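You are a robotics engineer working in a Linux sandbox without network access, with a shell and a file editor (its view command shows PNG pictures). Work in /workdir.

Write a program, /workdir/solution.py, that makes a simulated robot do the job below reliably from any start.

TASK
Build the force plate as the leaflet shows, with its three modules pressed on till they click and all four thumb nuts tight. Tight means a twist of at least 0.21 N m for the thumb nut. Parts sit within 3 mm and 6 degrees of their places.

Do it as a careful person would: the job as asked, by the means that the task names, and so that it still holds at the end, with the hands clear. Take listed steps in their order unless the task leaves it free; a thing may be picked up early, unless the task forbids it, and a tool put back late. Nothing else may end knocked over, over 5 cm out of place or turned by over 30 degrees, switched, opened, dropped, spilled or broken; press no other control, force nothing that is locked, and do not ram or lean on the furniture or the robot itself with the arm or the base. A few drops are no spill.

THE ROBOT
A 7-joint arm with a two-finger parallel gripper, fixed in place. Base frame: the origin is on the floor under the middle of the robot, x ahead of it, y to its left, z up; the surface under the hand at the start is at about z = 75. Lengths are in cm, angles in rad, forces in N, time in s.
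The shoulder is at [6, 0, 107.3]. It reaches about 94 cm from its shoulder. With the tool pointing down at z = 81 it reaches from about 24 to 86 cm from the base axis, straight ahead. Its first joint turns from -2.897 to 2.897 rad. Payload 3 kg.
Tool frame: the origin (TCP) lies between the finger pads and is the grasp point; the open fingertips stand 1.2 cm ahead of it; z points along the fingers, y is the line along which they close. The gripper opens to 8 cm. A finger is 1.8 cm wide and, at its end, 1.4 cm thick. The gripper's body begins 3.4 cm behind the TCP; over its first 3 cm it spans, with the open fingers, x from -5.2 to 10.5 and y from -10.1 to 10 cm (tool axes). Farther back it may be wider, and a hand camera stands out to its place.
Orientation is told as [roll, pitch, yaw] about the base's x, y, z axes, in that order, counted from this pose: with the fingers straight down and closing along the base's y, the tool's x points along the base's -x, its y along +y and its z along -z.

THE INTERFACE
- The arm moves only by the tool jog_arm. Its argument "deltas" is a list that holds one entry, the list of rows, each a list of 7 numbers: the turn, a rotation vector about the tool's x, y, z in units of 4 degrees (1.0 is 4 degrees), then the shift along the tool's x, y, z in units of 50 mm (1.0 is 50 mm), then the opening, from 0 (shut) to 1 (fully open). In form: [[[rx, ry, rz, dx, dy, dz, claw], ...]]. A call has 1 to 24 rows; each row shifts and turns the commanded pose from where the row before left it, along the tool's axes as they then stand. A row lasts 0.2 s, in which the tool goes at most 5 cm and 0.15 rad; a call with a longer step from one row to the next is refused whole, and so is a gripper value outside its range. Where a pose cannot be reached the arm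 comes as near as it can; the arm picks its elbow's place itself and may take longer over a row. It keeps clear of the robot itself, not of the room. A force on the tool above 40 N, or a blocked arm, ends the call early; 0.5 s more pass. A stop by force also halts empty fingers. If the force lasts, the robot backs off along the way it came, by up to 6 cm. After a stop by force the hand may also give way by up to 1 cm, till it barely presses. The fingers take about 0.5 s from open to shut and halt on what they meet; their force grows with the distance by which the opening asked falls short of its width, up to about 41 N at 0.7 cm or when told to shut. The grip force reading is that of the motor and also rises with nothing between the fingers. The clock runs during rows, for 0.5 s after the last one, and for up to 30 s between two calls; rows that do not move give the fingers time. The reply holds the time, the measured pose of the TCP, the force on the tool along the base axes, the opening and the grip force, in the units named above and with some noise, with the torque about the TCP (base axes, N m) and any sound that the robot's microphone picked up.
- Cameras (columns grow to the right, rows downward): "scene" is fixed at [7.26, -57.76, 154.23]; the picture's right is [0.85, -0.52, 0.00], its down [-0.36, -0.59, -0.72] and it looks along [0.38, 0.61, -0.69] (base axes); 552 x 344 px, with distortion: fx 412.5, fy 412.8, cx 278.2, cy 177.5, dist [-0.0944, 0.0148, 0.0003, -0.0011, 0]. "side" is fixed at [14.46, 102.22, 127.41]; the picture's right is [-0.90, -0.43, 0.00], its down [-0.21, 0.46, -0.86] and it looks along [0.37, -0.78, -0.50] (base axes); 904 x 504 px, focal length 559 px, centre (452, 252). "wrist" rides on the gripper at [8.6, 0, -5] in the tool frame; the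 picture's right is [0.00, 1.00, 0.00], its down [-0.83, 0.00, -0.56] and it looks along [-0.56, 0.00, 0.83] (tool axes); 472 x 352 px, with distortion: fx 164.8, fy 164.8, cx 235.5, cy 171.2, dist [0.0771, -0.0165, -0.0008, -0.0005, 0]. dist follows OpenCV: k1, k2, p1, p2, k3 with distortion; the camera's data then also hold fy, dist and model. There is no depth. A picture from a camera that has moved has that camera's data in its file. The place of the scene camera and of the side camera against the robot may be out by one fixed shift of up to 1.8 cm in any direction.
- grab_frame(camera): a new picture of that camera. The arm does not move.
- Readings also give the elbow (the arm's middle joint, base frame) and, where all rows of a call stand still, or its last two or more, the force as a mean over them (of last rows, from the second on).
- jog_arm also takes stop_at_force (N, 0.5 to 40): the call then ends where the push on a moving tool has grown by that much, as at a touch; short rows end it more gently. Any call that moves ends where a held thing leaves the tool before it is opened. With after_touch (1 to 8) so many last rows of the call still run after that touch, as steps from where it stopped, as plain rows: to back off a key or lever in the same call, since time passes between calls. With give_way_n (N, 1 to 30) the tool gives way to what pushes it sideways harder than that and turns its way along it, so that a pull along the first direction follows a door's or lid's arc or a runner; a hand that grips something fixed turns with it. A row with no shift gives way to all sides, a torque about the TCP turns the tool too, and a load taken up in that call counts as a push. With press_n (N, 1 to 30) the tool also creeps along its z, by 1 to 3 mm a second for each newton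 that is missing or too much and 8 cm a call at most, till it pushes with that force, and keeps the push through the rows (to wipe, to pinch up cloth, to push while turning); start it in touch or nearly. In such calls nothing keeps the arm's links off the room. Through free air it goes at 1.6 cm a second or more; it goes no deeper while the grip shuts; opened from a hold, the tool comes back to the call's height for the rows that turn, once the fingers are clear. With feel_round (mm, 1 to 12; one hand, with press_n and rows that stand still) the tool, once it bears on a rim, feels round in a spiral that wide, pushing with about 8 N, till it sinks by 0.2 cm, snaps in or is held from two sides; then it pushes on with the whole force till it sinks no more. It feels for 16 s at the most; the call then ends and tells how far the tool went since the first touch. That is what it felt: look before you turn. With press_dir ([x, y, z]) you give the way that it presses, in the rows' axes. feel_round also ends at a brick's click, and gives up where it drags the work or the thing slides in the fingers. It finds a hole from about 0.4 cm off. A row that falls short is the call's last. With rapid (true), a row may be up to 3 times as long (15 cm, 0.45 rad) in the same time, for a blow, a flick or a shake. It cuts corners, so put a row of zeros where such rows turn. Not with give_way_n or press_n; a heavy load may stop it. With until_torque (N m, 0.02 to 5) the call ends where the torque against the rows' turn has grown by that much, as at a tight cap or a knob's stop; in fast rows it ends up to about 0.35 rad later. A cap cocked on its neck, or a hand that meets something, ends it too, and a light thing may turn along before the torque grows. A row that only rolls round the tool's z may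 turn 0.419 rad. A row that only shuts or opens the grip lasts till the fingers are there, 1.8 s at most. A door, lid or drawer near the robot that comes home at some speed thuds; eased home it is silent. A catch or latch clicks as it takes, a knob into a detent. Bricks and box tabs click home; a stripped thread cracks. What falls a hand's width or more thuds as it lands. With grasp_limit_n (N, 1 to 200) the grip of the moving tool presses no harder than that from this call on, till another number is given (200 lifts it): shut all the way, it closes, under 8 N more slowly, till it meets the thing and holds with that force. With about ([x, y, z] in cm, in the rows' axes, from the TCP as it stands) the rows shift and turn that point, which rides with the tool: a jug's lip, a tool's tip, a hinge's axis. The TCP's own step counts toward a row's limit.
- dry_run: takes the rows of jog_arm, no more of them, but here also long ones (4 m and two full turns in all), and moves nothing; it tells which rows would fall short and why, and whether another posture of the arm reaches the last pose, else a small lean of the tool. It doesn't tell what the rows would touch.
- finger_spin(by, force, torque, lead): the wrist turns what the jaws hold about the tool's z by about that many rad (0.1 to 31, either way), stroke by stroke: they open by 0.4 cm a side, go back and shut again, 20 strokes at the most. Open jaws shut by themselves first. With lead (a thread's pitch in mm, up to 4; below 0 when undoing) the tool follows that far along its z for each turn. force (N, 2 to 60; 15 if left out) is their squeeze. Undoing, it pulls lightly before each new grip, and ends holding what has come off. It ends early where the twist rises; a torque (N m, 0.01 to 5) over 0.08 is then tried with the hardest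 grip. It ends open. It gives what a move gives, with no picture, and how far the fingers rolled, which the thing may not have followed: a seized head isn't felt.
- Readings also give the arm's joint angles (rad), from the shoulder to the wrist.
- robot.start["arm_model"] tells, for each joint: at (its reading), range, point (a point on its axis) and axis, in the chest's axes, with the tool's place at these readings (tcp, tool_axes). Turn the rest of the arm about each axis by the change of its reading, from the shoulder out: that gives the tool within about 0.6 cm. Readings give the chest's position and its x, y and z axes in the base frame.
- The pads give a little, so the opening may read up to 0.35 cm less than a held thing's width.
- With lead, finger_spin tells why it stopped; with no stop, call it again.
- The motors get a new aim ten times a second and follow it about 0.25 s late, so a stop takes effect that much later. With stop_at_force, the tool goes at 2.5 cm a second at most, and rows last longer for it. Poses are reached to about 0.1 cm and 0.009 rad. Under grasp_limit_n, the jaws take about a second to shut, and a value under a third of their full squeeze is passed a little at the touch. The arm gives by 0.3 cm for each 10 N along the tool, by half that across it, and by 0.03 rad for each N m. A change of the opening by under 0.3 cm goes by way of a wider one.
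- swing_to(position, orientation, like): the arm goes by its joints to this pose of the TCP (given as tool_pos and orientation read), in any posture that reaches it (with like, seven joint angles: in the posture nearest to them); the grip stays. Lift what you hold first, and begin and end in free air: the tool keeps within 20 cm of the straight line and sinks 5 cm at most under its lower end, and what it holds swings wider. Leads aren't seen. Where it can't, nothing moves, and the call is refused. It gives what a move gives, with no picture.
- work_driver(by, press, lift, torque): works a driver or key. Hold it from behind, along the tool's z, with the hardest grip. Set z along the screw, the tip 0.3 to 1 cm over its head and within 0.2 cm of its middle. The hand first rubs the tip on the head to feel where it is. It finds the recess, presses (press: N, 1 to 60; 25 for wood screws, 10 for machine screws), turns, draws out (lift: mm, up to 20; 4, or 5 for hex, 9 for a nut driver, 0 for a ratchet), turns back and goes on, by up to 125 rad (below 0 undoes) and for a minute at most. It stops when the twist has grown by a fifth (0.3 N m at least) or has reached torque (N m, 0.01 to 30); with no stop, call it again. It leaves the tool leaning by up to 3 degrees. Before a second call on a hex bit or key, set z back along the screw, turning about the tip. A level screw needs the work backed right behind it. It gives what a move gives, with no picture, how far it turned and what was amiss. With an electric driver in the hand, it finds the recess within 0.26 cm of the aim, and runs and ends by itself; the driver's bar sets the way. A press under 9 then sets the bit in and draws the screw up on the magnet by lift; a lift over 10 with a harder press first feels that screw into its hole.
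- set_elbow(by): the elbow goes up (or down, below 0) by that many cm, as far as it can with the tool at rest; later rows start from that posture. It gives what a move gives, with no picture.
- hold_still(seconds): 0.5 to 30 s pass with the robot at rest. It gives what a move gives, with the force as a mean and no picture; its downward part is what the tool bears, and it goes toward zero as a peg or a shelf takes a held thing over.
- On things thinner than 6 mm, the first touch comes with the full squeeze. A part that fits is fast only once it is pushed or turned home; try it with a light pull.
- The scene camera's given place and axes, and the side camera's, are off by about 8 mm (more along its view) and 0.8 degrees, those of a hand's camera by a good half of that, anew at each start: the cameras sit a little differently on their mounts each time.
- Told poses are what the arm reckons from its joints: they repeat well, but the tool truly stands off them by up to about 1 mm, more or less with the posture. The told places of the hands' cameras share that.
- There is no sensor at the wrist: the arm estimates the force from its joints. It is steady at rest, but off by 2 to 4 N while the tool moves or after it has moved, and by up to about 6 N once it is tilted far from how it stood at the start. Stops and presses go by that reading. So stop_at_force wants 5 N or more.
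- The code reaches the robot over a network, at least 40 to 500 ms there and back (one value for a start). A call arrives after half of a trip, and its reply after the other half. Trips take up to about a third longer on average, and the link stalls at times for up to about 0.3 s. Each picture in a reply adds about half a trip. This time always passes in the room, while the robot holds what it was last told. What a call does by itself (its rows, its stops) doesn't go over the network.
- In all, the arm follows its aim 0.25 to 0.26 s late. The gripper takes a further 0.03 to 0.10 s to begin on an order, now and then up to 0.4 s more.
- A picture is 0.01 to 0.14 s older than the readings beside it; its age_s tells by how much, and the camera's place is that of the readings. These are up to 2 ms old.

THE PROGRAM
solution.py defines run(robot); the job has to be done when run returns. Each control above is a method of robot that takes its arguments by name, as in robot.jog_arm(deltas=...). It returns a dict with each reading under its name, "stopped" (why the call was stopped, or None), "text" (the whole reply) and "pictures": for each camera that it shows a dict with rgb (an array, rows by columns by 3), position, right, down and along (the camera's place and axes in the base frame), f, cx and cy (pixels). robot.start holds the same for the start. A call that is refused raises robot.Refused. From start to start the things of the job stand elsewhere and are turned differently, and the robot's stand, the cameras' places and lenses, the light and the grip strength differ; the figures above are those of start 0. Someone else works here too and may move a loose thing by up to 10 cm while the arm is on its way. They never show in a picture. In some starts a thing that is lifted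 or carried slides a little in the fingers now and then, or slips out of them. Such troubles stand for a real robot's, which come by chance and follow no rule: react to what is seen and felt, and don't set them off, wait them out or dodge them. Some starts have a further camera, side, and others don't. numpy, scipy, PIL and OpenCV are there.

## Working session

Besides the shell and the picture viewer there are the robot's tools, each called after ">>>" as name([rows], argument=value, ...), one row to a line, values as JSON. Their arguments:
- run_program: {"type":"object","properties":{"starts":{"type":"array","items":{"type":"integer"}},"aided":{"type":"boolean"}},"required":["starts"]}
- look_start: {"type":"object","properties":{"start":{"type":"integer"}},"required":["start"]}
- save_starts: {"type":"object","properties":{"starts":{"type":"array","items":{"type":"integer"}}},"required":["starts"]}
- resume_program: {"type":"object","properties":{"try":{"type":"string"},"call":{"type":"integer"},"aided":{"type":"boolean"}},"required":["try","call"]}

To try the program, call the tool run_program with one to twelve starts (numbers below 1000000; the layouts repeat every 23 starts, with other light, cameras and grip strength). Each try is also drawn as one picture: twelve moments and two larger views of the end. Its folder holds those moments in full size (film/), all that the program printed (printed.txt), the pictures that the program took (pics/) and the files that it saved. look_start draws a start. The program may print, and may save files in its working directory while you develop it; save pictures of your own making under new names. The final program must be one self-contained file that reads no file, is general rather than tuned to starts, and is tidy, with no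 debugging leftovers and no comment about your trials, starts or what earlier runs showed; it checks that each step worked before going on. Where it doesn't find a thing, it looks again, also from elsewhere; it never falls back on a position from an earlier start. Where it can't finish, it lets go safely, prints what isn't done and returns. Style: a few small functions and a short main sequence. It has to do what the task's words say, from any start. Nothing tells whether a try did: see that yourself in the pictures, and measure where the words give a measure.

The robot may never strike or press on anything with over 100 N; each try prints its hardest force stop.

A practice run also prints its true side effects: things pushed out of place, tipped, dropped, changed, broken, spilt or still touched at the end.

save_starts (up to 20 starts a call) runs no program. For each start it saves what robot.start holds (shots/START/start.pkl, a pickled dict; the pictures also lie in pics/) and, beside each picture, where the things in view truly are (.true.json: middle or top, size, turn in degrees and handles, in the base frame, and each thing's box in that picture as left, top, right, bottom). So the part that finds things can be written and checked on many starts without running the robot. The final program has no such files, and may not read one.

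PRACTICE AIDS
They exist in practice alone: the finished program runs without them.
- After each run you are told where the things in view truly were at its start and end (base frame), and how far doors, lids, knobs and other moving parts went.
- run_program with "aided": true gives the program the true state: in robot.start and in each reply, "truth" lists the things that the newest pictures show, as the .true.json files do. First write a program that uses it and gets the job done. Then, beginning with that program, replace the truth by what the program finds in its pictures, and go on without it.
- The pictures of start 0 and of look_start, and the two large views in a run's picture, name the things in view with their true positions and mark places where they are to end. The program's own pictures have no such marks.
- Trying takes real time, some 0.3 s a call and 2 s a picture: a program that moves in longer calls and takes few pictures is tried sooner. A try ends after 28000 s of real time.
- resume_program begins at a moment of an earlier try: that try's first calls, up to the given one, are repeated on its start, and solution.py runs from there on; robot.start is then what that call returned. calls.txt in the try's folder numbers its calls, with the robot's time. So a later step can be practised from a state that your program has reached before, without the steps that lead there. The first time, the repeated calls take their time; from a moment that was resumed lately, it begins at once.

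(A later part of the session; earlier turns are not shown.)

```bash
cd /workdir && ls -la . src dev runs && cat src/p1.py
```

```text
.:
total 84
drwxr-xr-x  8 agent agent  4096 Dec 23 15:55 .
drwxr-xr-x 22 root  root   4096 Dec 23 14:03 ..
drwxr-xr-x  2 agent agent  4096 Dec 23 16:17 dev
-rw-r--r--  1 agent agent     0 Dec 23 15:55 log.pkl
-rw-r--r--  1 agent agent     0 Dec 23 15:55 out.txt
drwxr-xr-x  2 agent agent  4096 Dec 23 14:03 pics
drwxr-xr-x 37 agent agent  4096 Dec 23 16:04 runs
drwxr-xr-x 29 agent agent  4096 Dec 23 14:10 shots
-rw-r--r--  1 agent agent 50278 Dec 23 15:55 solution.py
drwxr-xr-x  2 agent agent  4096 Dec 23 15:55 src
drwxr-xr-x  3 agent agent  4096 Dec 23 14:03 start0

dev:
total 172
drwxr-xr-x 2 agent agent  4096 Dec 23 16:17 .
drwxr-xr-x 8 agent agent  4096 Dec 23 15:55 ..
-rw-r--r-- 1 agent agent   260 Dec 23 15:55 build.sh
-rw-r--r-- 1 agent agent  1136 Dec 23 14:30 cal.pkl
-rw-r--r-- 1 agent agent  3362 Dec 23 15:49 cal11.pkl
-rw-r--r-- 1 agent agent  1560 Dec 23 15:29 col1.py
-rw-r--r-- 1 agent agent  2323 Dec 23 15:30 col2.py
-rw-r--r-- 1 agent agent   936 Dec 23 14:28 crop.py
-rw-r--r-- 1 agent agent   672 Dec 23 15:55 findonly.py
-rw-r--r-- 1 agent agent  1960 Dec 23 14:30 geo1.py
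-rw-r--r-- 1 agent agent  2611 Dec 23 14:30 geo2.py
-rw-r--r-- 1 agent agent  1081 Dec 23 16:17 ik.py
-rw-r--r-- 1 agent agent  2162 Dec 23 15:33 leaf1.py
-rw-r--r-- 1 agent agent  1811 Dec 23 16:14 lg.py
-rw-r--r-- 1 agent agent  2047 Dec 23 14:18 lib0.py
-rw-r--r-- 1 agent agent  4007 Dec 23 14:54 lib1.py
-rw-r--r-- 1 agent agent   612 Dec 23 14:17 mont.py
-rw-r--r-- 1 agent agent  1343 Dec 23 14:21 ortho.py
-rw-r--r-- 1 agent agent   530 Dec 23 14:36 show.py
-rw-r--r-- 1 agent agent 46202 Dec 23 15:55 sol.py
-rw-r--r-- 1 agent agent   901 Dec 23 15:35 t1.py
-rw-r--r-- 1 agent agent   669 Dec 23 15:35 t2.py
-rw-r--r-- 1 agent agent   757 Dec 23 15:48 t3.py
-rw-r--r-- 1 agent agent  1654 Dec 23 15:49 t4.py
-rw-r--r-- 1 agent agent   544 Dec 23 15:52 t5.py
-rw-r--r-- 1 agent agent   769 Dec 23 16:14 t6.py
-rw-r--r-- 1 agent agent   967 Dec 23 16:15 t7.py
-rw-r--r-- 1 agent agent  3404 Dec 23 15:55 trace.py
-rw-r--r-- 1 agent agent  1390 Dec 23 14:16 util.py
-rw-r--r-- 1 agent agent  5058 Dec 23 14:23 vis0.py

runs:
total 148
drwxr-xr-x 37 agent agent 4096 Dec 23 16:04 .
drwxr-xr-x  8 agent agent 4096 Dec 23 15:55 ..
drwxr-xr-x  4 agent agent 4096 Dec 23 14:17 003_start0
drwxr-xr-x  4 agent agent 4096 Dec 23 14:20 004_start0
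drwxr-xr-x  4 agent agent 4096 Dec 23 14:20 004_start23
drwxr-xr-x  4 agent agent 4096 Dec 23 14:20 004_start46
drwxr-xr-x  4 agent agent 4096 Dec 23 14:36 005_start0
drwxr-xr-x  4 agent agent 4096 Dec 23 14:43 006_start0
drwxr-xr-x  4 agent agent 4096 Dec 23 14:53 007_start0
drwxr-xr-x  4 agent agent 4096 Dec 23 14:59 008_start0
drwxr-xr-x  4 agent agent 4096 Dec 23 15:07 009_start0
drwxr-xr-x  4 agent agent 4096 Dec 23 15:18 010_start0
drwxr-xr-x  4 agent agent 4096 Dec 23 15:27 011_start1
drwxr-xr-x  4 agent agent 4096 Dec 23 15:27 011_start12
drwxr-xr-x  4 agent agent 4096 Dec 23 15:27 011_start16
drwxr-xr-x  4 agent agent 4096 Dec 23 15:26 011_start17
drwxr-xr-x  4 agent agent 4096 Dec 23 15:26 011_start18
drwxr-xr-x  4 agent agent 4096 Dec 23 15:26 011_start2
drwxr-xr-x  4 agent agent 4096 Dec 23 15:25 011_start3
drwxr-xr-x  4 agent agent 4096 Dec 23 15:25 011_start4
drwxr-xr-x  4 agent agent 4096 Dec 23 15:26 011_start5
drwxr-xr-x  4 agent agent 4096 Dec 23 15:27 011_start6
drwxr-xr-x  4 agent agent 4096 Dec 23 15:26 011_start7
drwxr-xr-x  4 agent agent 4096 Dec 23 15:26 011_start8
drwxr-xr-x  4 agent agent 4096 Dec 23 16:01 012_start6
drwxr-xr-x  4 agent agent 4096 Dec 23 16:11 013_start24
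drwxr-xr-x  4 agent agent 4096 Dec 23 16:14 013_start25
drwxr-xr-x  4 agent agent 4096 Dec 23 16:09 013_start26
drwxr-xr-x  4 agent agent 4096 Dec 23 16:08 013_start27
drwxr-xr-x  4 agent agent 4096 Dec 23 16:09 013_start28
drwxr-xr-x  4 agent agent 4096 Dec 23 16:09 013_start30
drwxr-xr-x  4 agent agent 4096 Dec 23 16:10 013_start32
drwxr-xr-x  4 agent agent 4096 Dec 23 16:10 013_start33
drwxr-xr-x  4 agent agent 4096 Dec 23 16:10 013_start34
drwxr-xr-x  4 agent agent 4096 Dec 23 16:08 013_start35
drwxr-xr-x  4 agent agent 4096 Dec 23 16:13 013_start39
drwxr-xr-x  4 agent agent 4096 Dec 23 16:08 013_start40

src:
total 60
drwxr-xr-x 2 agent agent  4096 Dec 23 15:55 .
drwxr-xr-x 8 agent agent  4096 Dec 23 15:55 ..
-rw-r--r-- 1 agent agent 23322 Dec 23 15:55 p1.py
-rw-r--r-- 1 agent agent  8457 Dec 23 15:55 p2.py
-rw-r--r-- 1 agent agent 14423 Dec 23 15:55 p3.py
"""Build the force plate as its leaflet shows.

Lengths are in cm and angles in degrees. A pose is a 4 x 4 matrix in the robot's base frame;
the origin of a part is the middle of its underside.
"""
from dataclasses import dataclass
from functools import cached_property, lru_cache
from itertools import product

import cv2
import numpy as np
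from numpy.linalg import inv, norm
from scipy.optimize import least_squares
from scipy.spatial.transform import Rotation

TABLE = 75.0


# ---------------------------------------------------------------- geometry

def shift(x=0.0, y=0.0, z=0.0):
    pose = np.eye(4)
    pose[:3, 3] = x, y, z
    return pose


def turn(x=0.0, y=0.0, z=0.0):
    pose = np.eye(4)
    pose[:3, :3] = cv2.Rodrigues(np.radians([float(x), y, z]))[0]
    return pose


def nudge(step):
    return shift(*step[:3]) @ turn(*step[3:])


def step_between(a, b):
    """The shift and the rotation vector that lead from pose a to pose b, in a's axes."""
    pose = inv(a) @ b
    return np.r_[pose[:3, 3], Rotation.from_matrix(pose[:3, :3]).as_rotvec(degrees=True)]


def apply(pose, points):
    return np.asarray(points) @ pose[:3, :3].T + pose[:3, 3]


def heading(vector):
    return np.degrees(np.arctan2(vector[1], vector[0]))


class Prism:
    """A convex upright prism. A mark is only an outline on a surface, such as a hole's rim."""

    def __init__(self, outline, bottom, top, smooth=False):
        self.smooth, self.mark, self.sides = smooth, top == bottom, len(outline)
        n, i = self.sides, np.arange(len(outline))
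        j = (i + 1) % n
        outward = (outline[j] - outline) @ [[0, -1, 0], [1, 0, 0]]
        outward /= norm(outward, axis=1, keepdims=True)
        self.normals = np.vstack([outward, [0, 0, 1], [0, 0, -1]])
        self.offsets = np.r_[(outward[:, :2] * outline).sum(1), top, -bottom]
        self.corners = np.c_[np.tile(outline, (2, 1)), np.repeat([top, bottom], n)]
        self.edges = self.corners[np.r_[np.c_[i, j], np.c_[i, j] + n, np.c_[j, j + n]]]
        self.edge_faces = np.c_[np.tile(i, 3), np.r_[np.repeat([n, n + 1], n), j]]

    def edges_facing(self, eye):
        front = (self.normals @ eye > self.offsets)[self.edge_faces]
        seen = front.any(1)
        if self.smooth:
            seen[2 * self.sides:] &= ~front[2 * self.sides:].all(1)
        if self.mark:
            seen[self.sides:] = False
            seen &= front[:, 1]
        return self.edges[seen]

    def hides(self, eye, points, margin):
        slope = (points - eye) @ self.normals.T + 1e-12
        crossing = (self.offsets + margin - self.normals @ eye) / slope
        enter = np.where(slope < 0, crossing, 0).max(1, initial=0)
        leave = np.where(slope > 0, crossing, 1).min(1, initial=1)
        return (enter < leave) & (not self.mark)


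def box(length, width, bottom, top, x=0.0, y=0.0):
    square = np.array([[1, 1], [-1, 1], [-1, -1], [1, -1]])
    return Prism(square * [length / 2, width / 2] + [x, y], bottom, top)


def rod(width, bottom, top, x=0.0, y=0.0, sides=24):
    angles = (np.arange(sides) + 0.5) * 2 * np.pi / sides
    outline = np.c_[np.cos(angles), np.sin(angles)] * width / 2 + [x, y]
    return Prism(outline, bottom, top, smooth=True)


def hole(width, z, x=0.0, y=0.0):
    return rod(width, z, z, x, y, sides=12)


# ---------------------------------------------------------------- the kit

# Tests on the logarithms of brightness (v), red/green (r) and blue/green (b), less the table's.
COLOURS = {
    "table": lambda v, r, b: (v > -0.75) & (abs(r + 0.5 * b) < 0.025) & (b > -0.13) & (b < 0.06),
    "paper": lambda v, r, b: (v > -0.25) & (r + 0.5 * b > 0.035) & (abs(r - 0.07) < 0.05) & (abs(b) < 0.07),
    "grey": lambda v, r, b: (v > -1.0) & (v < -0.1) & (r < -0.02) & (b > 0.1) & (b < 0.28),
    "blue": lambda v, r, b: (r < -0.05) & (b > 0.28),
    "green": lambda v, r, b: (v > -1.2) & (r < -0.2) & (b < 0.1),
    "orange": lambda v, r, b: (r + 0.2 * b > 0.19) & (b < -0.3),
    "yellow": lambda v, r, b: (r + 0.2 * b < 0.19) & (r > -0.1) & (r + 0.55 * b < -0.09),
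    "wood": lambda v, r, b: (v > -1.1) & (abs(r + 0.55 * b) < 0.075) & (b < -0.11) & (b > -0.5),
    "brown": lambda v, r, b: (v < -0.4) & (r > 0.1) & (r + 0.55 * b > 0.075) & (b > -0.35),
    "black": lambda v, r, b: (v < -0.85) & (abs(r) < 0.14) & (abs(b - 0.05) < 0.22),
    "white": lambda v, r, b: (v > -0.4) & (r + 0.6 * b > 0.025) & (abs(r) < 0.08) & (b > 0),
    "steel": lambda v, r, b: (v > -1.2) & (r + 0.6 * b > 0.025) & (r > -0.045) & (b > -0.15),
}
# How tall a thing of each colour stands on the table.
HEIGHTS = {"steel": 2.2, "white": 2.6, "grey": 1.2, "brown": 1.2, "green": 1.8, "wood": 2.6,
           "yellow": 3.0, "orange": 3.0, "black": 3.7, "blue": 4.0, "table": 0.0}

STUDS = list(product((-10.5, 10.5), (-4.2, 4.2)))
SENSOR_HOLES = [(-10.5, 0.0), (10.5, 0.0)]
PEG_HOLES = list(product((-3.6, 3.6), (-3.05, 3.05)))
UPRIGHT = (np.eye(4),)
ON_TABLE = (2, 2, 0.03, 0.2, 0.2, 20)


@dataclass(eq=False)
class Kind:
    name: str
    colour: str
    shape: list                 # prisms; the first one has the colour
    grips: tuple = ()           # (x, z, heading of the closing line, width)
    entry: float = 0.0          # how far above its seat it meets its stud, hole or fence
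    rests: tuple = UPRIGHT      # the ways it can lie on the table
    play: tuple = ON_TABLE      # how freely it shifts and turns where it lies
    round: bool = False
    clicks: bool = False

    @cached_property
    def middle(self):
        return self.shape[0].corners.mean(0)

    @cached_property
    def size(self):
        return np.ptp(self.shape[0].corners, axis=0)


LEAFLET = Kind("leaflet", "paper", [box(30.2, 42, -0.2, 0, x=16.4)], rests=(turn(y=-60),))
BASE = Kind("base", "grey",
            [box(27, 19, 0.3, 1.2), box(3.32, 1.31, 1.2, 1.98, 0, 2),
             box(3.84, 1.06, 1.2, 1.98, -4.2, -7.4), box(1.86, 1.48, 1.2, 1.98, 4.2, -7.4)]
            + [rod(0.74, 1.2, 5.2, x, y + 2, sides=12) for x, y in STUDS])
AMPLIFIER = Kind("amplifier module", "green", [box(4.9, 3.5, 0, 1.78)],
                 ((0, 1.45, 90, 3.6), (0, 1.45, 0, 5.0)), entry=0.8, clicks=True)
BATTERY = Kind("battery module", "orange", [box(5.1, 2.5, 0, 2.98)],
               ((0, 2.2, 0, 5.2), (0, 2.2, 90, 2.6)), entry=0.8, clicks=True)
RADIO = Kind("radio module", "white", [box(3.3, 2.5, 0, 2.58)],
             ((0, 2.0, 0, 3.4), (0, 2.0, 90, 2.6)), entry=0.8, clicks=True)
RING = Kind("load ring", "steel", [rod(3.4, 0, 2.2), hole(0.85, 2.2)],
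            ((0, 1.5, 0, 3.4),), entry=4.0, round=True)
DECK = Kind("deck plate", "blue",
            [box(25, 11.6, 0, 0.6)] + [box(1.15, 2.95, 0.6, 3.2, x) for x in (-6.35, 6.35)]
            + [hole(0.9, 0.6, x, y) for x, y in STUDS + SENSOR_HOLES + PEG_HOLES],
            ((-6.35, 2.1, 0, 1.2), (6.35, 2.1, 0, 1.2)), entry=1.8,
            rests=(shift(z=2.2),), play=(2, 2, 2, 10, 10, 20))
NUT = Kind("thumb nut", "yellow", [rod(2.95, 0.4, 1.6), hole(0.82, 1.6)],
           ((0, 1.35, 0, 2.9),), entry=1.2, round=True)
SENSOR = Kind("vibration sensor", "yellow", [rod(1.62, 1.65, 4.2), rod(1.9, 1.2, 1.65), rod(0.65, 0, 1.2)],
              ((0, 3.3, 0, 1.65),), entry=1.2, round=True,
              rests=(np.eye(4), shift(-2.9, 0, 1.03) @ turn(y=93)))
PEG = Kind("fence peg", "black", [rod(1.4, 1.3, 3.7), rod(0.65, 0, 1.3)],
           ((0, 2.9, 0, 1.35),), entry=1.3, round=True,
           rests=(np.eye(4), shift(-2.5, 0, 0.7) @ turn(y=90)))
BOARD = Kind("backing board", "brown", [box(11.15, 4.35, 0, 1.2)], ((0, 1.35, 90, 4.4),), entry=2.6)
PINE = Kind("pine test piece", "wood", [box(11.15, 4.35, 0, 4.38)], ((0, 3.2, 90, 4.4),), entry=1.4)

# The leaflet's steps: each part, what carries it, and its seat there.
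STEPS = ([(AMPLIFIER, BASE, shift(0, 2, 1.2))]
         + [(RING, BASE, shift(x, y + 2, 1.2)) for x, y in STUDS]
         + [(DECK, BASE, shift(0, 2, 3.4))]
         + [(NUT, BASE, shift(x, y + 2, 4.0)) for x, y in STUDS]
         + [(SENSOR, DECK, shift(x, y, -0.6)) for x, y in SENSOR_HOLES]
         + [(PEG, DECK, shift(x, y, -0.7)) for x, y in PEG_HOLES]
         + [(BOARD, DECK, shift(z=0.6)), (PINE, DECK, shift(z=1.8))]
         + [(BATTERY, BASE, shift(-4.2, -7.4, 1.2)), (RADIO, BASE, shift(4.2, -7.4, 1.2))])


# ---------------------------------------------------------------- seeing

CAMERA = shift(8.63, 0, -5.09) @ turn(y=-34.2) @ turn(z=90)


def fingers(gap):
    """Prisms that cover the gripper in a picture, in the tool's frame."""
    return [box(4.2, 20.2, -5, -3.3)] + [prism for side in (-1, 1)
            for prism in (box(2.1, 1.8, -0.9, 1.2, 0, side * (gap / 2 + 0.7)),
                          box(2.1, 1.8, -1.8, -0.6, 0, side * (gap / 2 + 1.4)),
                          box(2.4, 2.0, -4.0, -1.4, 0, side * (gap / 2 + 1.8)))]


@lru_cache(maxsize=None)
def pixel_rays(rows, columns, fx, fy, cx, cy, distortion):
    pixels = np.dstack(np.meshgrid(np.arange(columns) + 0.5, np.arange(rows) + 0.5))
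    matrix = np.array([[fx, 0, cx], [0, fy, cy], [0, 0, 1]])
    flat = cv2.undistortPoints(pixels.reshape(-1, 1, 2), matrix, np.array(distortion))
    return np.dstack([flat.reshape(rows, columns, 2), np.ones((rows, columns))])


class View:
    """A picture of the wrist camera, with the poses of the camera and of the tool."""

    def __init__(self, picture, gap, correction, table_tone=None):
        self.told = shift(*picture["position"])
        axes = np.transpose([picture[axis] for axis in ("right", "down", "along")])
        self.told[:3, :3] = Rotation.from_matrix(axes).as_matrix()
        self.tool = self.told @ inv(CAMERA)
        self.lens = (picture["f"], picture.get("fy", picture["f"]), picture["cx"], picture["cy"],
                     tuple(picture.get("dist", np.zeros(5))))
        self.rgb = np.float32(picture["rgb"])
        self.size = np.array(self.rgb.shape[1::-1])
        self.fingers = fingers(gap)
        self.table_tone = table_tone
        self.correct(correction)

    def correct(self, correction):
        self.camera = self.told @ correction
        self.open = ~self.cover(self.fingers, self.tool)
        self.labels = {}

    def pixels(self, points):
        fx, fy, cx, cy, (k1, k2, p1, p2, _) = self.lens
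        local = (points - self.camera[:3, 3]) @ self.camera[:3, :3]
        x, y = local[:, :2].T / np.maximum(local[:, 2], 0.1)
        r = np.minimum(x * x + y * y, 4)
        gain = 1 + k1 * r + k2 * r * r
        return np.transpose([(x * gain + 2 * p1 * x * y + p2 * (r + 2 * x * x)) * fx + cx - 0.5,
                             (y * gain + 2 * p2 * x * y + p1 * (r + 2 * y * y)) * fy + cy - 0.5])

    @cached_property
    def slopes(self):
        """For each pixel, how far its ray runs while it sinks by 1 cm."""
        rays = pixel_rays(*self.rgb.shape[:2], *self.lens) @ self.camera[:3, :3].T
        return np.float32(rays / np.maximum(-rays[..., 2:], 1e-3))

    def ground(self, where, z):
        """The points at height z that the pixels show."""
        return self.camera[:3, 3] + self.slopes[where] * np.expand_dims(self.camera[2, 3] - z, -1)

    def outline(self, prism, pose):
        return cv2.convexHull(np.float32(self.pixels(apply(pose, prism.corners))).clip(-2000, 2000))[:, 0]

    def cover(self, shape, pose):
        mask = np.zeros(self.rgb.shape[:2], np.uint8)
        for prism in shape:
            cv2.fillConvexPoly(mask, np.int32(self.outline(prism, pose).round()), 1)
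        return mask > 0

    @cached_property
    def tones(self):
        """Brightness and hue of each pixel against the table around it."""
        log = np.log(cv2.GaussianBlur(self.rgb, (0, 0), 0.7) + 8)
        tone = log @ np.float32([[0, 1, 0], [1, -1, -1], [0, 0, 1]])
        plain = cv2.morphologyEx(log, cv2.MORPH_GRADIENT, np.ones((5, 5))).max(2) < 0.08
        plain &= self.open & (norm(self.slopes, axis=2) < 2.2)
        if self.table_tone is None:
            bright = tone[..., 0] > np.percentile(tone[plain][:, 0], 95) - 0.25
            self.table_tone = np.median(tone[plain & bright], axis=0)
        table = self.table_tone
        for tolerance in ((0.45, 0.03, 0.06), (0.15, 0.02, 0.04)):
            weight = plain & (abs(tone - table) < tolerance).all(2)
            usual = np.median(tone[weight], axis=0) if weight.sum() > 500 else self.table_tone
            sums = cv2.blur(cv2.blur(np.dstack([tone, weight]) * weight[..., None], (71, 71)), (71, 71))
            table = (sums[..., :3] + 0.01 * usual) / (sums[..., 3:] + 0.01)
        return cv2.split(np.float32(tone - table))

    def shows(self, colour):
        return COLOURS[colour](*self.tones) & self.open

    def label(self, colour):
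        """Per pixel: 0 hidden, 1 something else, 2 a surface that parts lie on, 3 this colour."""
        if colour not in self.labels:
            own = cv2.medianBlur(np.uint8(self.shows(colour)), 3)
            backdrop = self.shows("table") | self.shows("grey") | self.shows("blue")
            self.labels[colour] = np.uint8(np.where(own, 3, 1 + backdrop) * self.open)
        return self.labels[colour]


def overlap(view, kind, pose):
    """From 0 to 1: how well the part's outline matches a patch of its colour."""
    if (apply(inv(view.camera) @ pose, kind.shape[0].corners)[:, 2] < 2).any():
        return 0.0
    outline = view.outline(kind.shape[0], pose)
    area = cv2.contourArea(outline)
    rim = int(np.clip(0.3 * area ** 0.5, 2, 12))
    low, high = np.int32(np.clip([outline.min(0) - rim, outline.max(0) + rim + 2], 0, view.size))
    if (high <= low).any():
        return 0.0
    zone = np.zeros((high - low)[::-1], np.uint8)
    spokes = outline - (outline.min(0) + outline.max(0)) / 2
    polygon = np.int32((outline - 0.5 * spokes / norm(spokes, axis=1, keepdims=True) - low) * 16)
    cv2.polylines(zone, [polygon], True, 4, 2 * rim, shift=4)
    cv2.fillConvexPoly(zone, polygon, 8, shift=4)
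    zone += view.label(kind.colour)[low[1]:high[1], low[0]:high[0]]
    _, around, inside = np.bincount(zone.ravel(), minlength=12).reshape(3, 4)
    match = inside[3] / (max(inside[1:].sum(), 0.6 * area) + around[3] + 1)
    return match * min(1.0, around[2] / (0.4 * around[1:].sum() + 1))


def climb(score, pose, kind):
    """Shift and turn a resting part, in ever smaller steps, while its score rises."""
    stride = np.r_[[kind.size.max() / 6] * 3, 8, 8, 8] * (np.array(kind.play) > 1)
    if kind.round and pose[2, 2] > 0.9:
        stride[5] = 0
    steps = [sign * step for step in np.diag(stride) if step.any() for sign in (1, -1)]
    best = score(pose)
    for scale in 0.5 ** np.arange(6 if kind.size.max() > 20 else 4):
        improved = True
        while improved:
            improved = False
            for step in steps:
                middle = shift(*apply(pose, kind.middle))
                trial = middle @ nudge(step * scale) @ inv(middle) @ pose
                value = score(trial)
                if value > best:
                    best, pose, improved = value, trial, True
    return best, pose


def spot(view, kind, radius=80, floor=lambda point: TABLE):
    """Rough (score, pose) for each patch of colour that could be a part of this kind."""
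    found = []
    own = np.uint8(view.label(kind.colour) == 3)
    for contour in cv2.findContours(own, cv2.RETR_EXTERNAL, cv2.CHAIN_APPROX_SIMPLE)[0]:
        if cv2.contourArea(contour) < 2 * np.sort(kind.size)[1:].prod():
            continue
        patch = cv2.drawContours(np.zeros_like(own), [contour], 0, 1, -1)
        depth = cv2.distanceTransform(np.pad(patch, 1), cv2.DIST_L2, 3)[1:-1, 1:-1]
        core = depth > 0.8 * depth.max()
        for rest in kind.rests:
            middle = apply(rest, kind.middle)
            z = floor(view.ground(core, TABLE + 2).mean(0))
            point = np.median(view.ground(core, z + middle[2]), axis=0)
            if norm((point - view.camera[:3, 3])[:2]) > radius:
                continue
            yaws = range(0, 360, 20) if rest[2, 2] < 0.9 else [0] if kind.round else range(0, 180, 20)
            trials = [shift(*point) @ turn(z=yaw) @ shift(*-middle) @ rest for yaw in yaws]
            scores = [overlap(view, kind, trial) for trial in trials]
            if max(scores) > 0.15:
                found.append(climb(lambda pose: overlap(view, kind, pose), trials[np.argmax(scores)], kind))
    return sorted(found, key=lambda item: -item[0])


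def edge_points(view, shape, pose, others):
    """Points on the edges that the camera can see, in the part's frame, and their directions."""
    eye = apply(inv(pose), view.camera[:3, 3])
    start, end = np.vstack([prism.edges_facing(eye) for prism in shape]).transpose(1, 0, 2)
    lengths = norm(view.pixels(apply(pose, start)) - view.pixels(apply(pose, end)), axis=1)
    counts = np.int32(np.clip(lengths / 2.5, 1, 60))
    along = np.repeat(end - start, counts, axis=0)
    share = np.concatenate([(np.arange(count) + 0.5) / count for count in counts])
    points = np.repeat(start, counts, axis=0) + along * share[:, None]
    pixels = view.pixels(apply(pose, points))
    seen = (pixels > 5).all(1) & (pixels < view.size - (6, 18)).all(1)
    blinds = [(shape, pose, -0.03), (view.fingers, view.tool, 0)]
    for prisms, place, margin in blinds + [(kind.shape, place, 0.2) for kind, place in others]:
        local = inv(place) @ pose
        for prism in prisms:
            seen &= ~prism.hides(apply(local, eye), apply(local, points), margin)
    return points[seen], along[seen]


def find_edges(view, shape, pose, others, reach):
    """Search the picture across each edge point: (points, pixels found, normals, weights)."""
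    points, along = edge_points(view, shape, pose, others)
    pixels = view.pixels(apply(pose, points))
    tangent = view.pixels(apply(pose, points + 1e-3 * along)) - pixels
    tangent /= norm(tangent, axis=1, keepdims=True) + 1e-12
    normal = tangent @ [[0, 1], [-1, 0]]
    across, beside = (abs(axis @ pixels.T - (axis * pixels).sum(1)[:, None]) for axis in (normal, tangent))
    alone = ~((across < 3) & (beside < 1.5) & (across > 0.5 * beside + 0.2)).any(1)
    points, pixels, tangent, normal = points[alone], pixels[alone], tangent[alone], normal[alone]
    if not len(points):
        return points, pixels, normal, np.zeros(0)
    offsets = np.arange(-reach - 1, reach + 1.01, 0.25)
    lines = pixels[:, None] + offsets[:, None] * normal[:, None]
    image = 16 * np.sqrt(view.rgb + 4)
    profile = np.mean([cv2.remap(image, np.float32(lines + k * tangent[:, None]), None, cv2.INTER_CUBIC)
                       for k in (-0.7, 0, 0.7)], axis=0)
    contrast = norm(profile[:, 6:] - profile[:, :-6], axis=2)
    before, here, after, offsets = contrast[:, :-2], contrast[:, 1:-1], contrast[:, 2:], offsets[4:-4]
    peaks = here * ((here > before) & (here >= after) & (here > 8))
    best = np.arange(len(points)), (peaks * np.exp(-0.5 * (offsets / reach) ** 2)).argmax(1)
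    fine = ((before - after)[best] / ((before - 2 * here + after)[best] - 1e-6)).clip(-1, 1) / 8
    return points, pixels + normal * (offsets[best[1]] + fine)[:, None], normal, np.minimum(peaks[best] / 30, 1)


def misses(view, pose, edges):
    points, pixels, normal, _ = edges
    return ((view.pixels(apply(pose, points)) - pixels) * normal).sum(1)


def fit(views, kind, pose, play, axes=np.eye(4), others=(), reaches=(6, 4, 2.5, 2)):
    """Lay the part's edges on those in the pictures: (share of the edges that match, pose).

    play tells how far it may shift along and turn about each of the given axes.
    """
    pivot = axes.copy()
    pivot[:3, 3] = apply(pose, kind.middle)
    rest, x = inv(pivot) @ pose, np.zeros(6)

    def placed(x):
        return pivot @ nudge(x * play) @ rest

    def errors(x):
        return np.concatenate([0.5 * x] + [misses(view, placed(x), found) * found[3] for view, found in edges])

    for reach in reaches:
        edges = [(view, find_edges(view, kind.shape, placed(x), others, reach)) for view in views]
        x = least_squares(errors, x, loss="soft_l1", f_scale=reach / 5, max_nfev=15).x
    hits = np.concatenate([(abs(misses(view, placed(x), found)) < 1) & (found[3] > 0) for view, found in edges])
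    return hits.sum() / (len(hits) + 3), placed(x)


def recognise(view, kind, radius, floor):
    """(score, pose) for the parts of this kind in a view, judged by their colour and their edges."""
    found = []
    for score, rough in spot(view, kind, radius, floor)[:10]:
        middle = shift(*apply(rough, kind.middle))
        for half in (0, 180) if rough[2, 2] < 0.5 else (0,):
            edges, pose = fit([view], kind, middle @ turn(z=half) @ inv(middle) @ rough, kind.play,
                              reaches=(8, 5, 3, 2) if kind.size.max() > 20 else (3, 2))
            found.append((edges * (score + overlap(view, kind, pose)) / 2, pose))
    found.sort(key=lambda item: -item[0])
    middles = [apply(pose, kind.middle) for _, pose in found]
    return [item for k, item in enumerate(found) if all(norm((middles[k] - other)[:2]) > 1.8 for other in middles[:k])]


def right_way_round(views, base):
    def agreement(pose):
        return sum(fit([view], BASE, pose, [1] * 5 + [3], reaches=(12, 8, 5, 3))[0] for view in views)

    return max((base, base @ turn(z=180)), key=agreement)


def calibrate(views, base):
    """Find how the camera truly sits on the hand from views of the base: (correction, base)."""
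    play = np.array([0.5, 0.5, 0.5, 0.5, 0.5, 0.5, 2, 2, 10])

    def placed(x):
        step = x * play
        for view in views:
            view.camera = view.told @ nudge(step[:6])
        return base @ shift(*step[6:8]) @ turn(z=step[8])

    def errors(x):
        pose = placed(x)
        return np.concatenate([0.5 * x] + [misses(view, pose, found) * found[3] for view, found in edges])

    x = np.zeros(9)
    for reach in (3, 2):
        pose, edges = placed(x), []
        for view in views:
            rough = climb(lambda trial: overlap(view, BASE, trial), pose, BASE)[1]
            close = fit([view], BASE, rough, [1] * 5 + [3], reaches=(12, 8, 5, 3))[1]
            edges.append((view, find_edges(view, BASE.shape, close, (), reach)))
        x = least_squares(errors, x, loss="soft_l1", f_scale=reach / 5).x
    return nudge((x * play)[:6]), placed(x)


def find_leaflet(views, near):
    """(score, pose) of the leaflet, which leans back from the robot somewhere on the table."""
    def votes(view):
        paper = cv2.medianBlur(np.uint8(view.shows("paper")), 3)
        sheet = cv2.morphologyEx(paper, cv2.MORPH_CLOSE, np.ones((25, 25)))
        ink = cv2.morphologyEx(view.tones[0], cv2.MORPH_BLACKHAT, np.ones((9, 9))) * sheet > 0.15
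        printed = sheet & cv2.dilate(np.uint8(ink), np.ones((17, 17)))
        return (1.5 * printed - 0.5 - 0.5 * view.shows("table")) * view.open

    def score(pose):
        return sum(vote[view.cover(LEAFLET.shape, pose)].sum() for view, vote in voters)

    voters = [(view, votes(view)) for view in views]
    trials = [turn(z=heading(near) + side) @ shift(distance, 0, TABLE) @ turn(z=yaw) @ LEAFLET.rests[0]
              for side, distance, yaw in product(range(-48, 49, 8), range(55, 110, 8), (-25, 0, 25))]
    trials.sort(key=score, reverse=True)
    return max((climb(score, trial, LEAFLET) for trial in trials[:6]), key=lambda item: item[0])
```

```bash
cd /workdir && cat src/p2.py
```

```text
# ---------------------------------------------------------------- planning

SHOULDER = np.array([6.0, 0.0, 107.3])
DOWN = turn(y=180)
CRUISE = TABLE + 14             # the tool and its load pass over everything but the leaflet
TWISTS = (-90, 180)             # the easy range of the hand's heading against the arm's
BARRED = 1000                   # the cost of a pose that must not be taken


def to_polar(tool):
    """Azimuth, radius and height about the shoulder, twist, and two angles of lean."""
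    spoke = tool[:2, 3] - SHOULDER[:2]
    local = turn(z=-heading(spoke)) @ tool
    axis = np.cross([0, 0, -1], local[:3, 2])
    lean = axis / (norm(axis) + 1e-12) * heading((-local[2, 2], norm(axis)))
    twist = heading(-(turn(*-lean) @ local)[:, 0])
    return np.array([heading(spoke), norm(spoke), tool[2, 3], (twist + 135) % 360 - 135, *lean[:2]])


def from_polar(azimuth, radius, z, twist=0.0, lean_x=0.0, lean_y=0.0):
    place = shift(*SHOULDER[:2]) @ turn(z=azimuth) @ shift(radius, 0, z)
    return place @ turn(lean_x, lean_y) @ turn(z=twist) @ DOWN


def hand_boxes(gap):
    """Centres and half sizes of boxes round the fingers (the first six), gripper, camera and wrist."""
    spans = [((-0.9, side * gap / 2, back), (0.9, side * (gap / 2 + thickness), front))
             for back, front, thickness in ((-0.6, 1.2, 1.4), (-1.5, -0.6, 2.0), (-3.4, -1.5, 2.6))
             for side in (-1, 1)]
    spans += [((-2.1, -10.1, -6), (2.1, 10.1, -3.4)), ((-3.1, -10.3, -10), (3.1, 10.3, -6)),
              ((-5.3, -1.7, -7.8), (-2, 1.7, -4.4)), ((7.4, -1.8, -7), (10.3, 1.8, -4.6)),
              ((2, -1.8, -10.5), (11, 1.8, -6)), ((-4.6, -4.6, -16), (4.6, 4.6, -10)),
              ((-6.5, -6.5, -29), (6.5, 6.5, -15))]
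    return np.mean(spans, axis=1), np.ptp(spans, axis=1) / 2


def distances(points, pose, boxes):
    """How far each point is from the nearest of the boxes; below zero if it is inside."""
    beyond = abs(apply(inv(pose), points)[:, None] - boxes[0]) - boxes[1]
    return (norm(beyond.clip(0), axis=2) + beyond.max(2).clip(None, 0)).min(1)


def strain(tool):
    """The cost of a pose that stretches the arm or winds the wrist up."""
    line = apply(tool, (0, 0, -20.7)) - SHOULDER
    along = line @ tool[:3, 2]
    stretch = np.hypot(along, np.sqrt(line @ line - along ** 2) - 8.8)
    _, radius, _, twist, _, _ = to_polar(tool)
    wound = abs(twist - np.mean(TWISTS))
    cramped = min(radius, norm((apply(tool, (11, 0, -7)) - SHOULDER)[:2]))
    if stretch > 71.4 or wound > 152:
        return BARRED
    return 0.3 * max(stretch - 68, 0) ** 2 + (wound / 140) ** 6 + 0.2 * max(24 - cramped, 0)


def surface(kind, pose):
    """Points on the tops of a part's prisms, at most about 1 cm apart."""
    points = []
    for prism in kind.shape:
        if prism.smooth:
            points.append(prism.corners[:prism.sides:2])
        else:
            low, high = prism.corners.min(0), prism.corners.max(0)
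            xs, ys = (np.linspace(low[k], high[k], int(high[k] - low[k]) + 2) for k in (0, 1))
            points.append(list(product(xs, ys, [high[2]])))
    return apply(pose, np.vstack(points))


def spins(kind):
    """The turns about its axis that leave a part looking the same."""
    return [turn(z=angle) for angle in range(0, 360, 15 if kind.round else 180)]


@dataclass
class Grasp:
    kind: Kind
    tool: np.ndarray            # where the tool takes the part
    held: np.ndarray            # the part's pose in the tool's frame
    width: float
    opening: float
    cost: float


def grasps(kind, pose, floor):
    """All the ways to take a part that rests at this pose, on a surface of this height."""
    for x, z, line, width in kind.grips:
        if pose[2, 2] > 0.9:
            frames = [pose @ spin @ turn(z=line - 90) for spin in spins(kind)]
        else:
            frames = [turn(z=heading(pose[:, 2]) + half) for half in (0, 180)]
        skews = (0,) if kind.round else (0, -6, 6, -12, 12)
        for frame, lean, skew, room in product(frames, range(-30, 51, 10), skews, (1.6, 0.8)):
            tool = frame @ DOWN @ turn(y=lean)
            tool[:3, 3] = apply(pose, (x, 0, z))
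            tool[2, 3] = max(tool[2, 3], floor + 0.1 + abs(tool[2, :3]) @ (0.9, 0, 1.2))
            cost = 0.08 * abs(lean) + 0.8 * abs(skew) + 1.5 * (1.6 - room)
            yield Grasp(kind, tool @ turn(x=skew), inv(tool) @ pose, width, width + room + 0.04 * abs(skew), cost)


def route(start, goal, widest):
    """Tool poses up to cruising height, round the shoulder within a radius, and down to the goal."""
    first, last = to_polar(start), to_polar(goal)
    stops = np.array([first, first, first, last, last, last])
    stops[1:5, 2] = stops[1:5, 2].clip(CRUISE)
    stops[2:4, 1] = stops[2:4, 1].clip(None, widest)
    poses = []
    for a, b in zip(stops, stops[1:]):
        azimuth, radius, z, twist, *lean = b - a
        length = norm([np.radians(azimuth) * max(a[1], b[1]), radius, z])
        count = int(np.ceil(max(length / 4, norm([azimuth + twist, *lean]) / 7.5) - 0.05))
        poses += [from_polar(*state) for state in np.linspace(a, b, count + 1)[1:]]
    return poses[:-1] + [goal]


# ---------------------------------------------------------------- moving

class Setback(Exception):
    """A step went wrong and may be tried again."""


class Arm:
    def __init__(self, robot):
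        self.robot = robot
        self.reading = robot.start
        self.opening = 8.0
        self.holding = False
        self.sounds = ""

    @property
    def tool(self):
        rotation = Rotation.from_euler("xyz", self.reading["orientation"]).as_rotvec(degrees=True)
        return shift(*self.reading["tool_pos"]) @ turn(*rotation) @ DOWN

    @property
    def gap(self):
        return self.reading["finger_gap"]

    def rows(self, steps):
        return [[[float(value) for value in (*step[3:] / 4, *step[:3] / 5, self.opening / 8)] for step in steps]]

    def jog(self, steps, **options):
        """Run steps in the tool's axes; tell why they were stopped, if they were."""
        for first in range(0, len(steps), 24):
            self.reading = self.robot.jog_arm(deltas=self.rows(steps[first:first + 24]), **options)
            self.sounds += str(self.reading.get("heard", ""))
            if self.holding and self.gap < 0.4:
                self.holding = False
                raise Setback("it slipped out of the fingers")
            if self.reading["stopped"]:
                break
        return self.reading["stopped"]

    def follow(self, poses, speed=24.0, **options):
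        steps, start = [], self.tool
        for goal in poses:
            whole = step_between(start, goal)
            count = int(max(norm(whole[:3]) / (0.2 * speed), norm(whole[3:]) / 8.4)) + 1
            steps += [step_between(nudge(whole * k / count), nudge(whole * (k + 1) / count)) for k in range(count)]
            start = goal
        return self.jog(steps, **options)

    def can_follow(self, poses):
        poses = [self.tool] + poses[::-(len(poses) // 24 + 1)][::-1]
        steps = [step_between(a, b) for a, b in zip(poses, poses[1:])]
        return "would fall short" not in self.robot.dry_run(deltas=self.rows(steps))

    def settle(self, goal, points):
        """Move to the goal and correct till these points of the tool's frame are in place."""
        for _ in range(4):
            self.follow([goal], speed=6)
            if norm((apply(self.tool, points) - apply(goal, points))[:, :2], axis=1).max() < 0.05:
                break

    def rise(self, height, speed=10):
        self.follow([shift(z=height) @ self.tool], speed)

    def set_opening(self, opening):
        self.opening = min(opening, 8.0)
        self.jog(np.zeros((1, 6)))

    def press(self, force, **options):
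        """Push straight down with this force, then take the push off; the tool's pose at its deepest."""
        self.jog(np.zeros((4, 6)), press_n=force, press_dir=(-self.tool[2, :3]).tolist(), **options)
        deepest = self.tool
        self.rise(0.03 * max(self.reading["contact_force"][2] - 2, 0))
        return deepest

    def twist_to(self, twist, sink=0.0, **options):
        """Roll about the tool's own axis, sinking by so much for each full turn."""
        angle = to_polar(self.tool)[3] - twist
        count = int(abs(angle) / 23.5) + 1
        return self.jog(np.tile([0, 0, sink * angle / 360, 0, 0, angle], (count, 1)) / count, **options)
```

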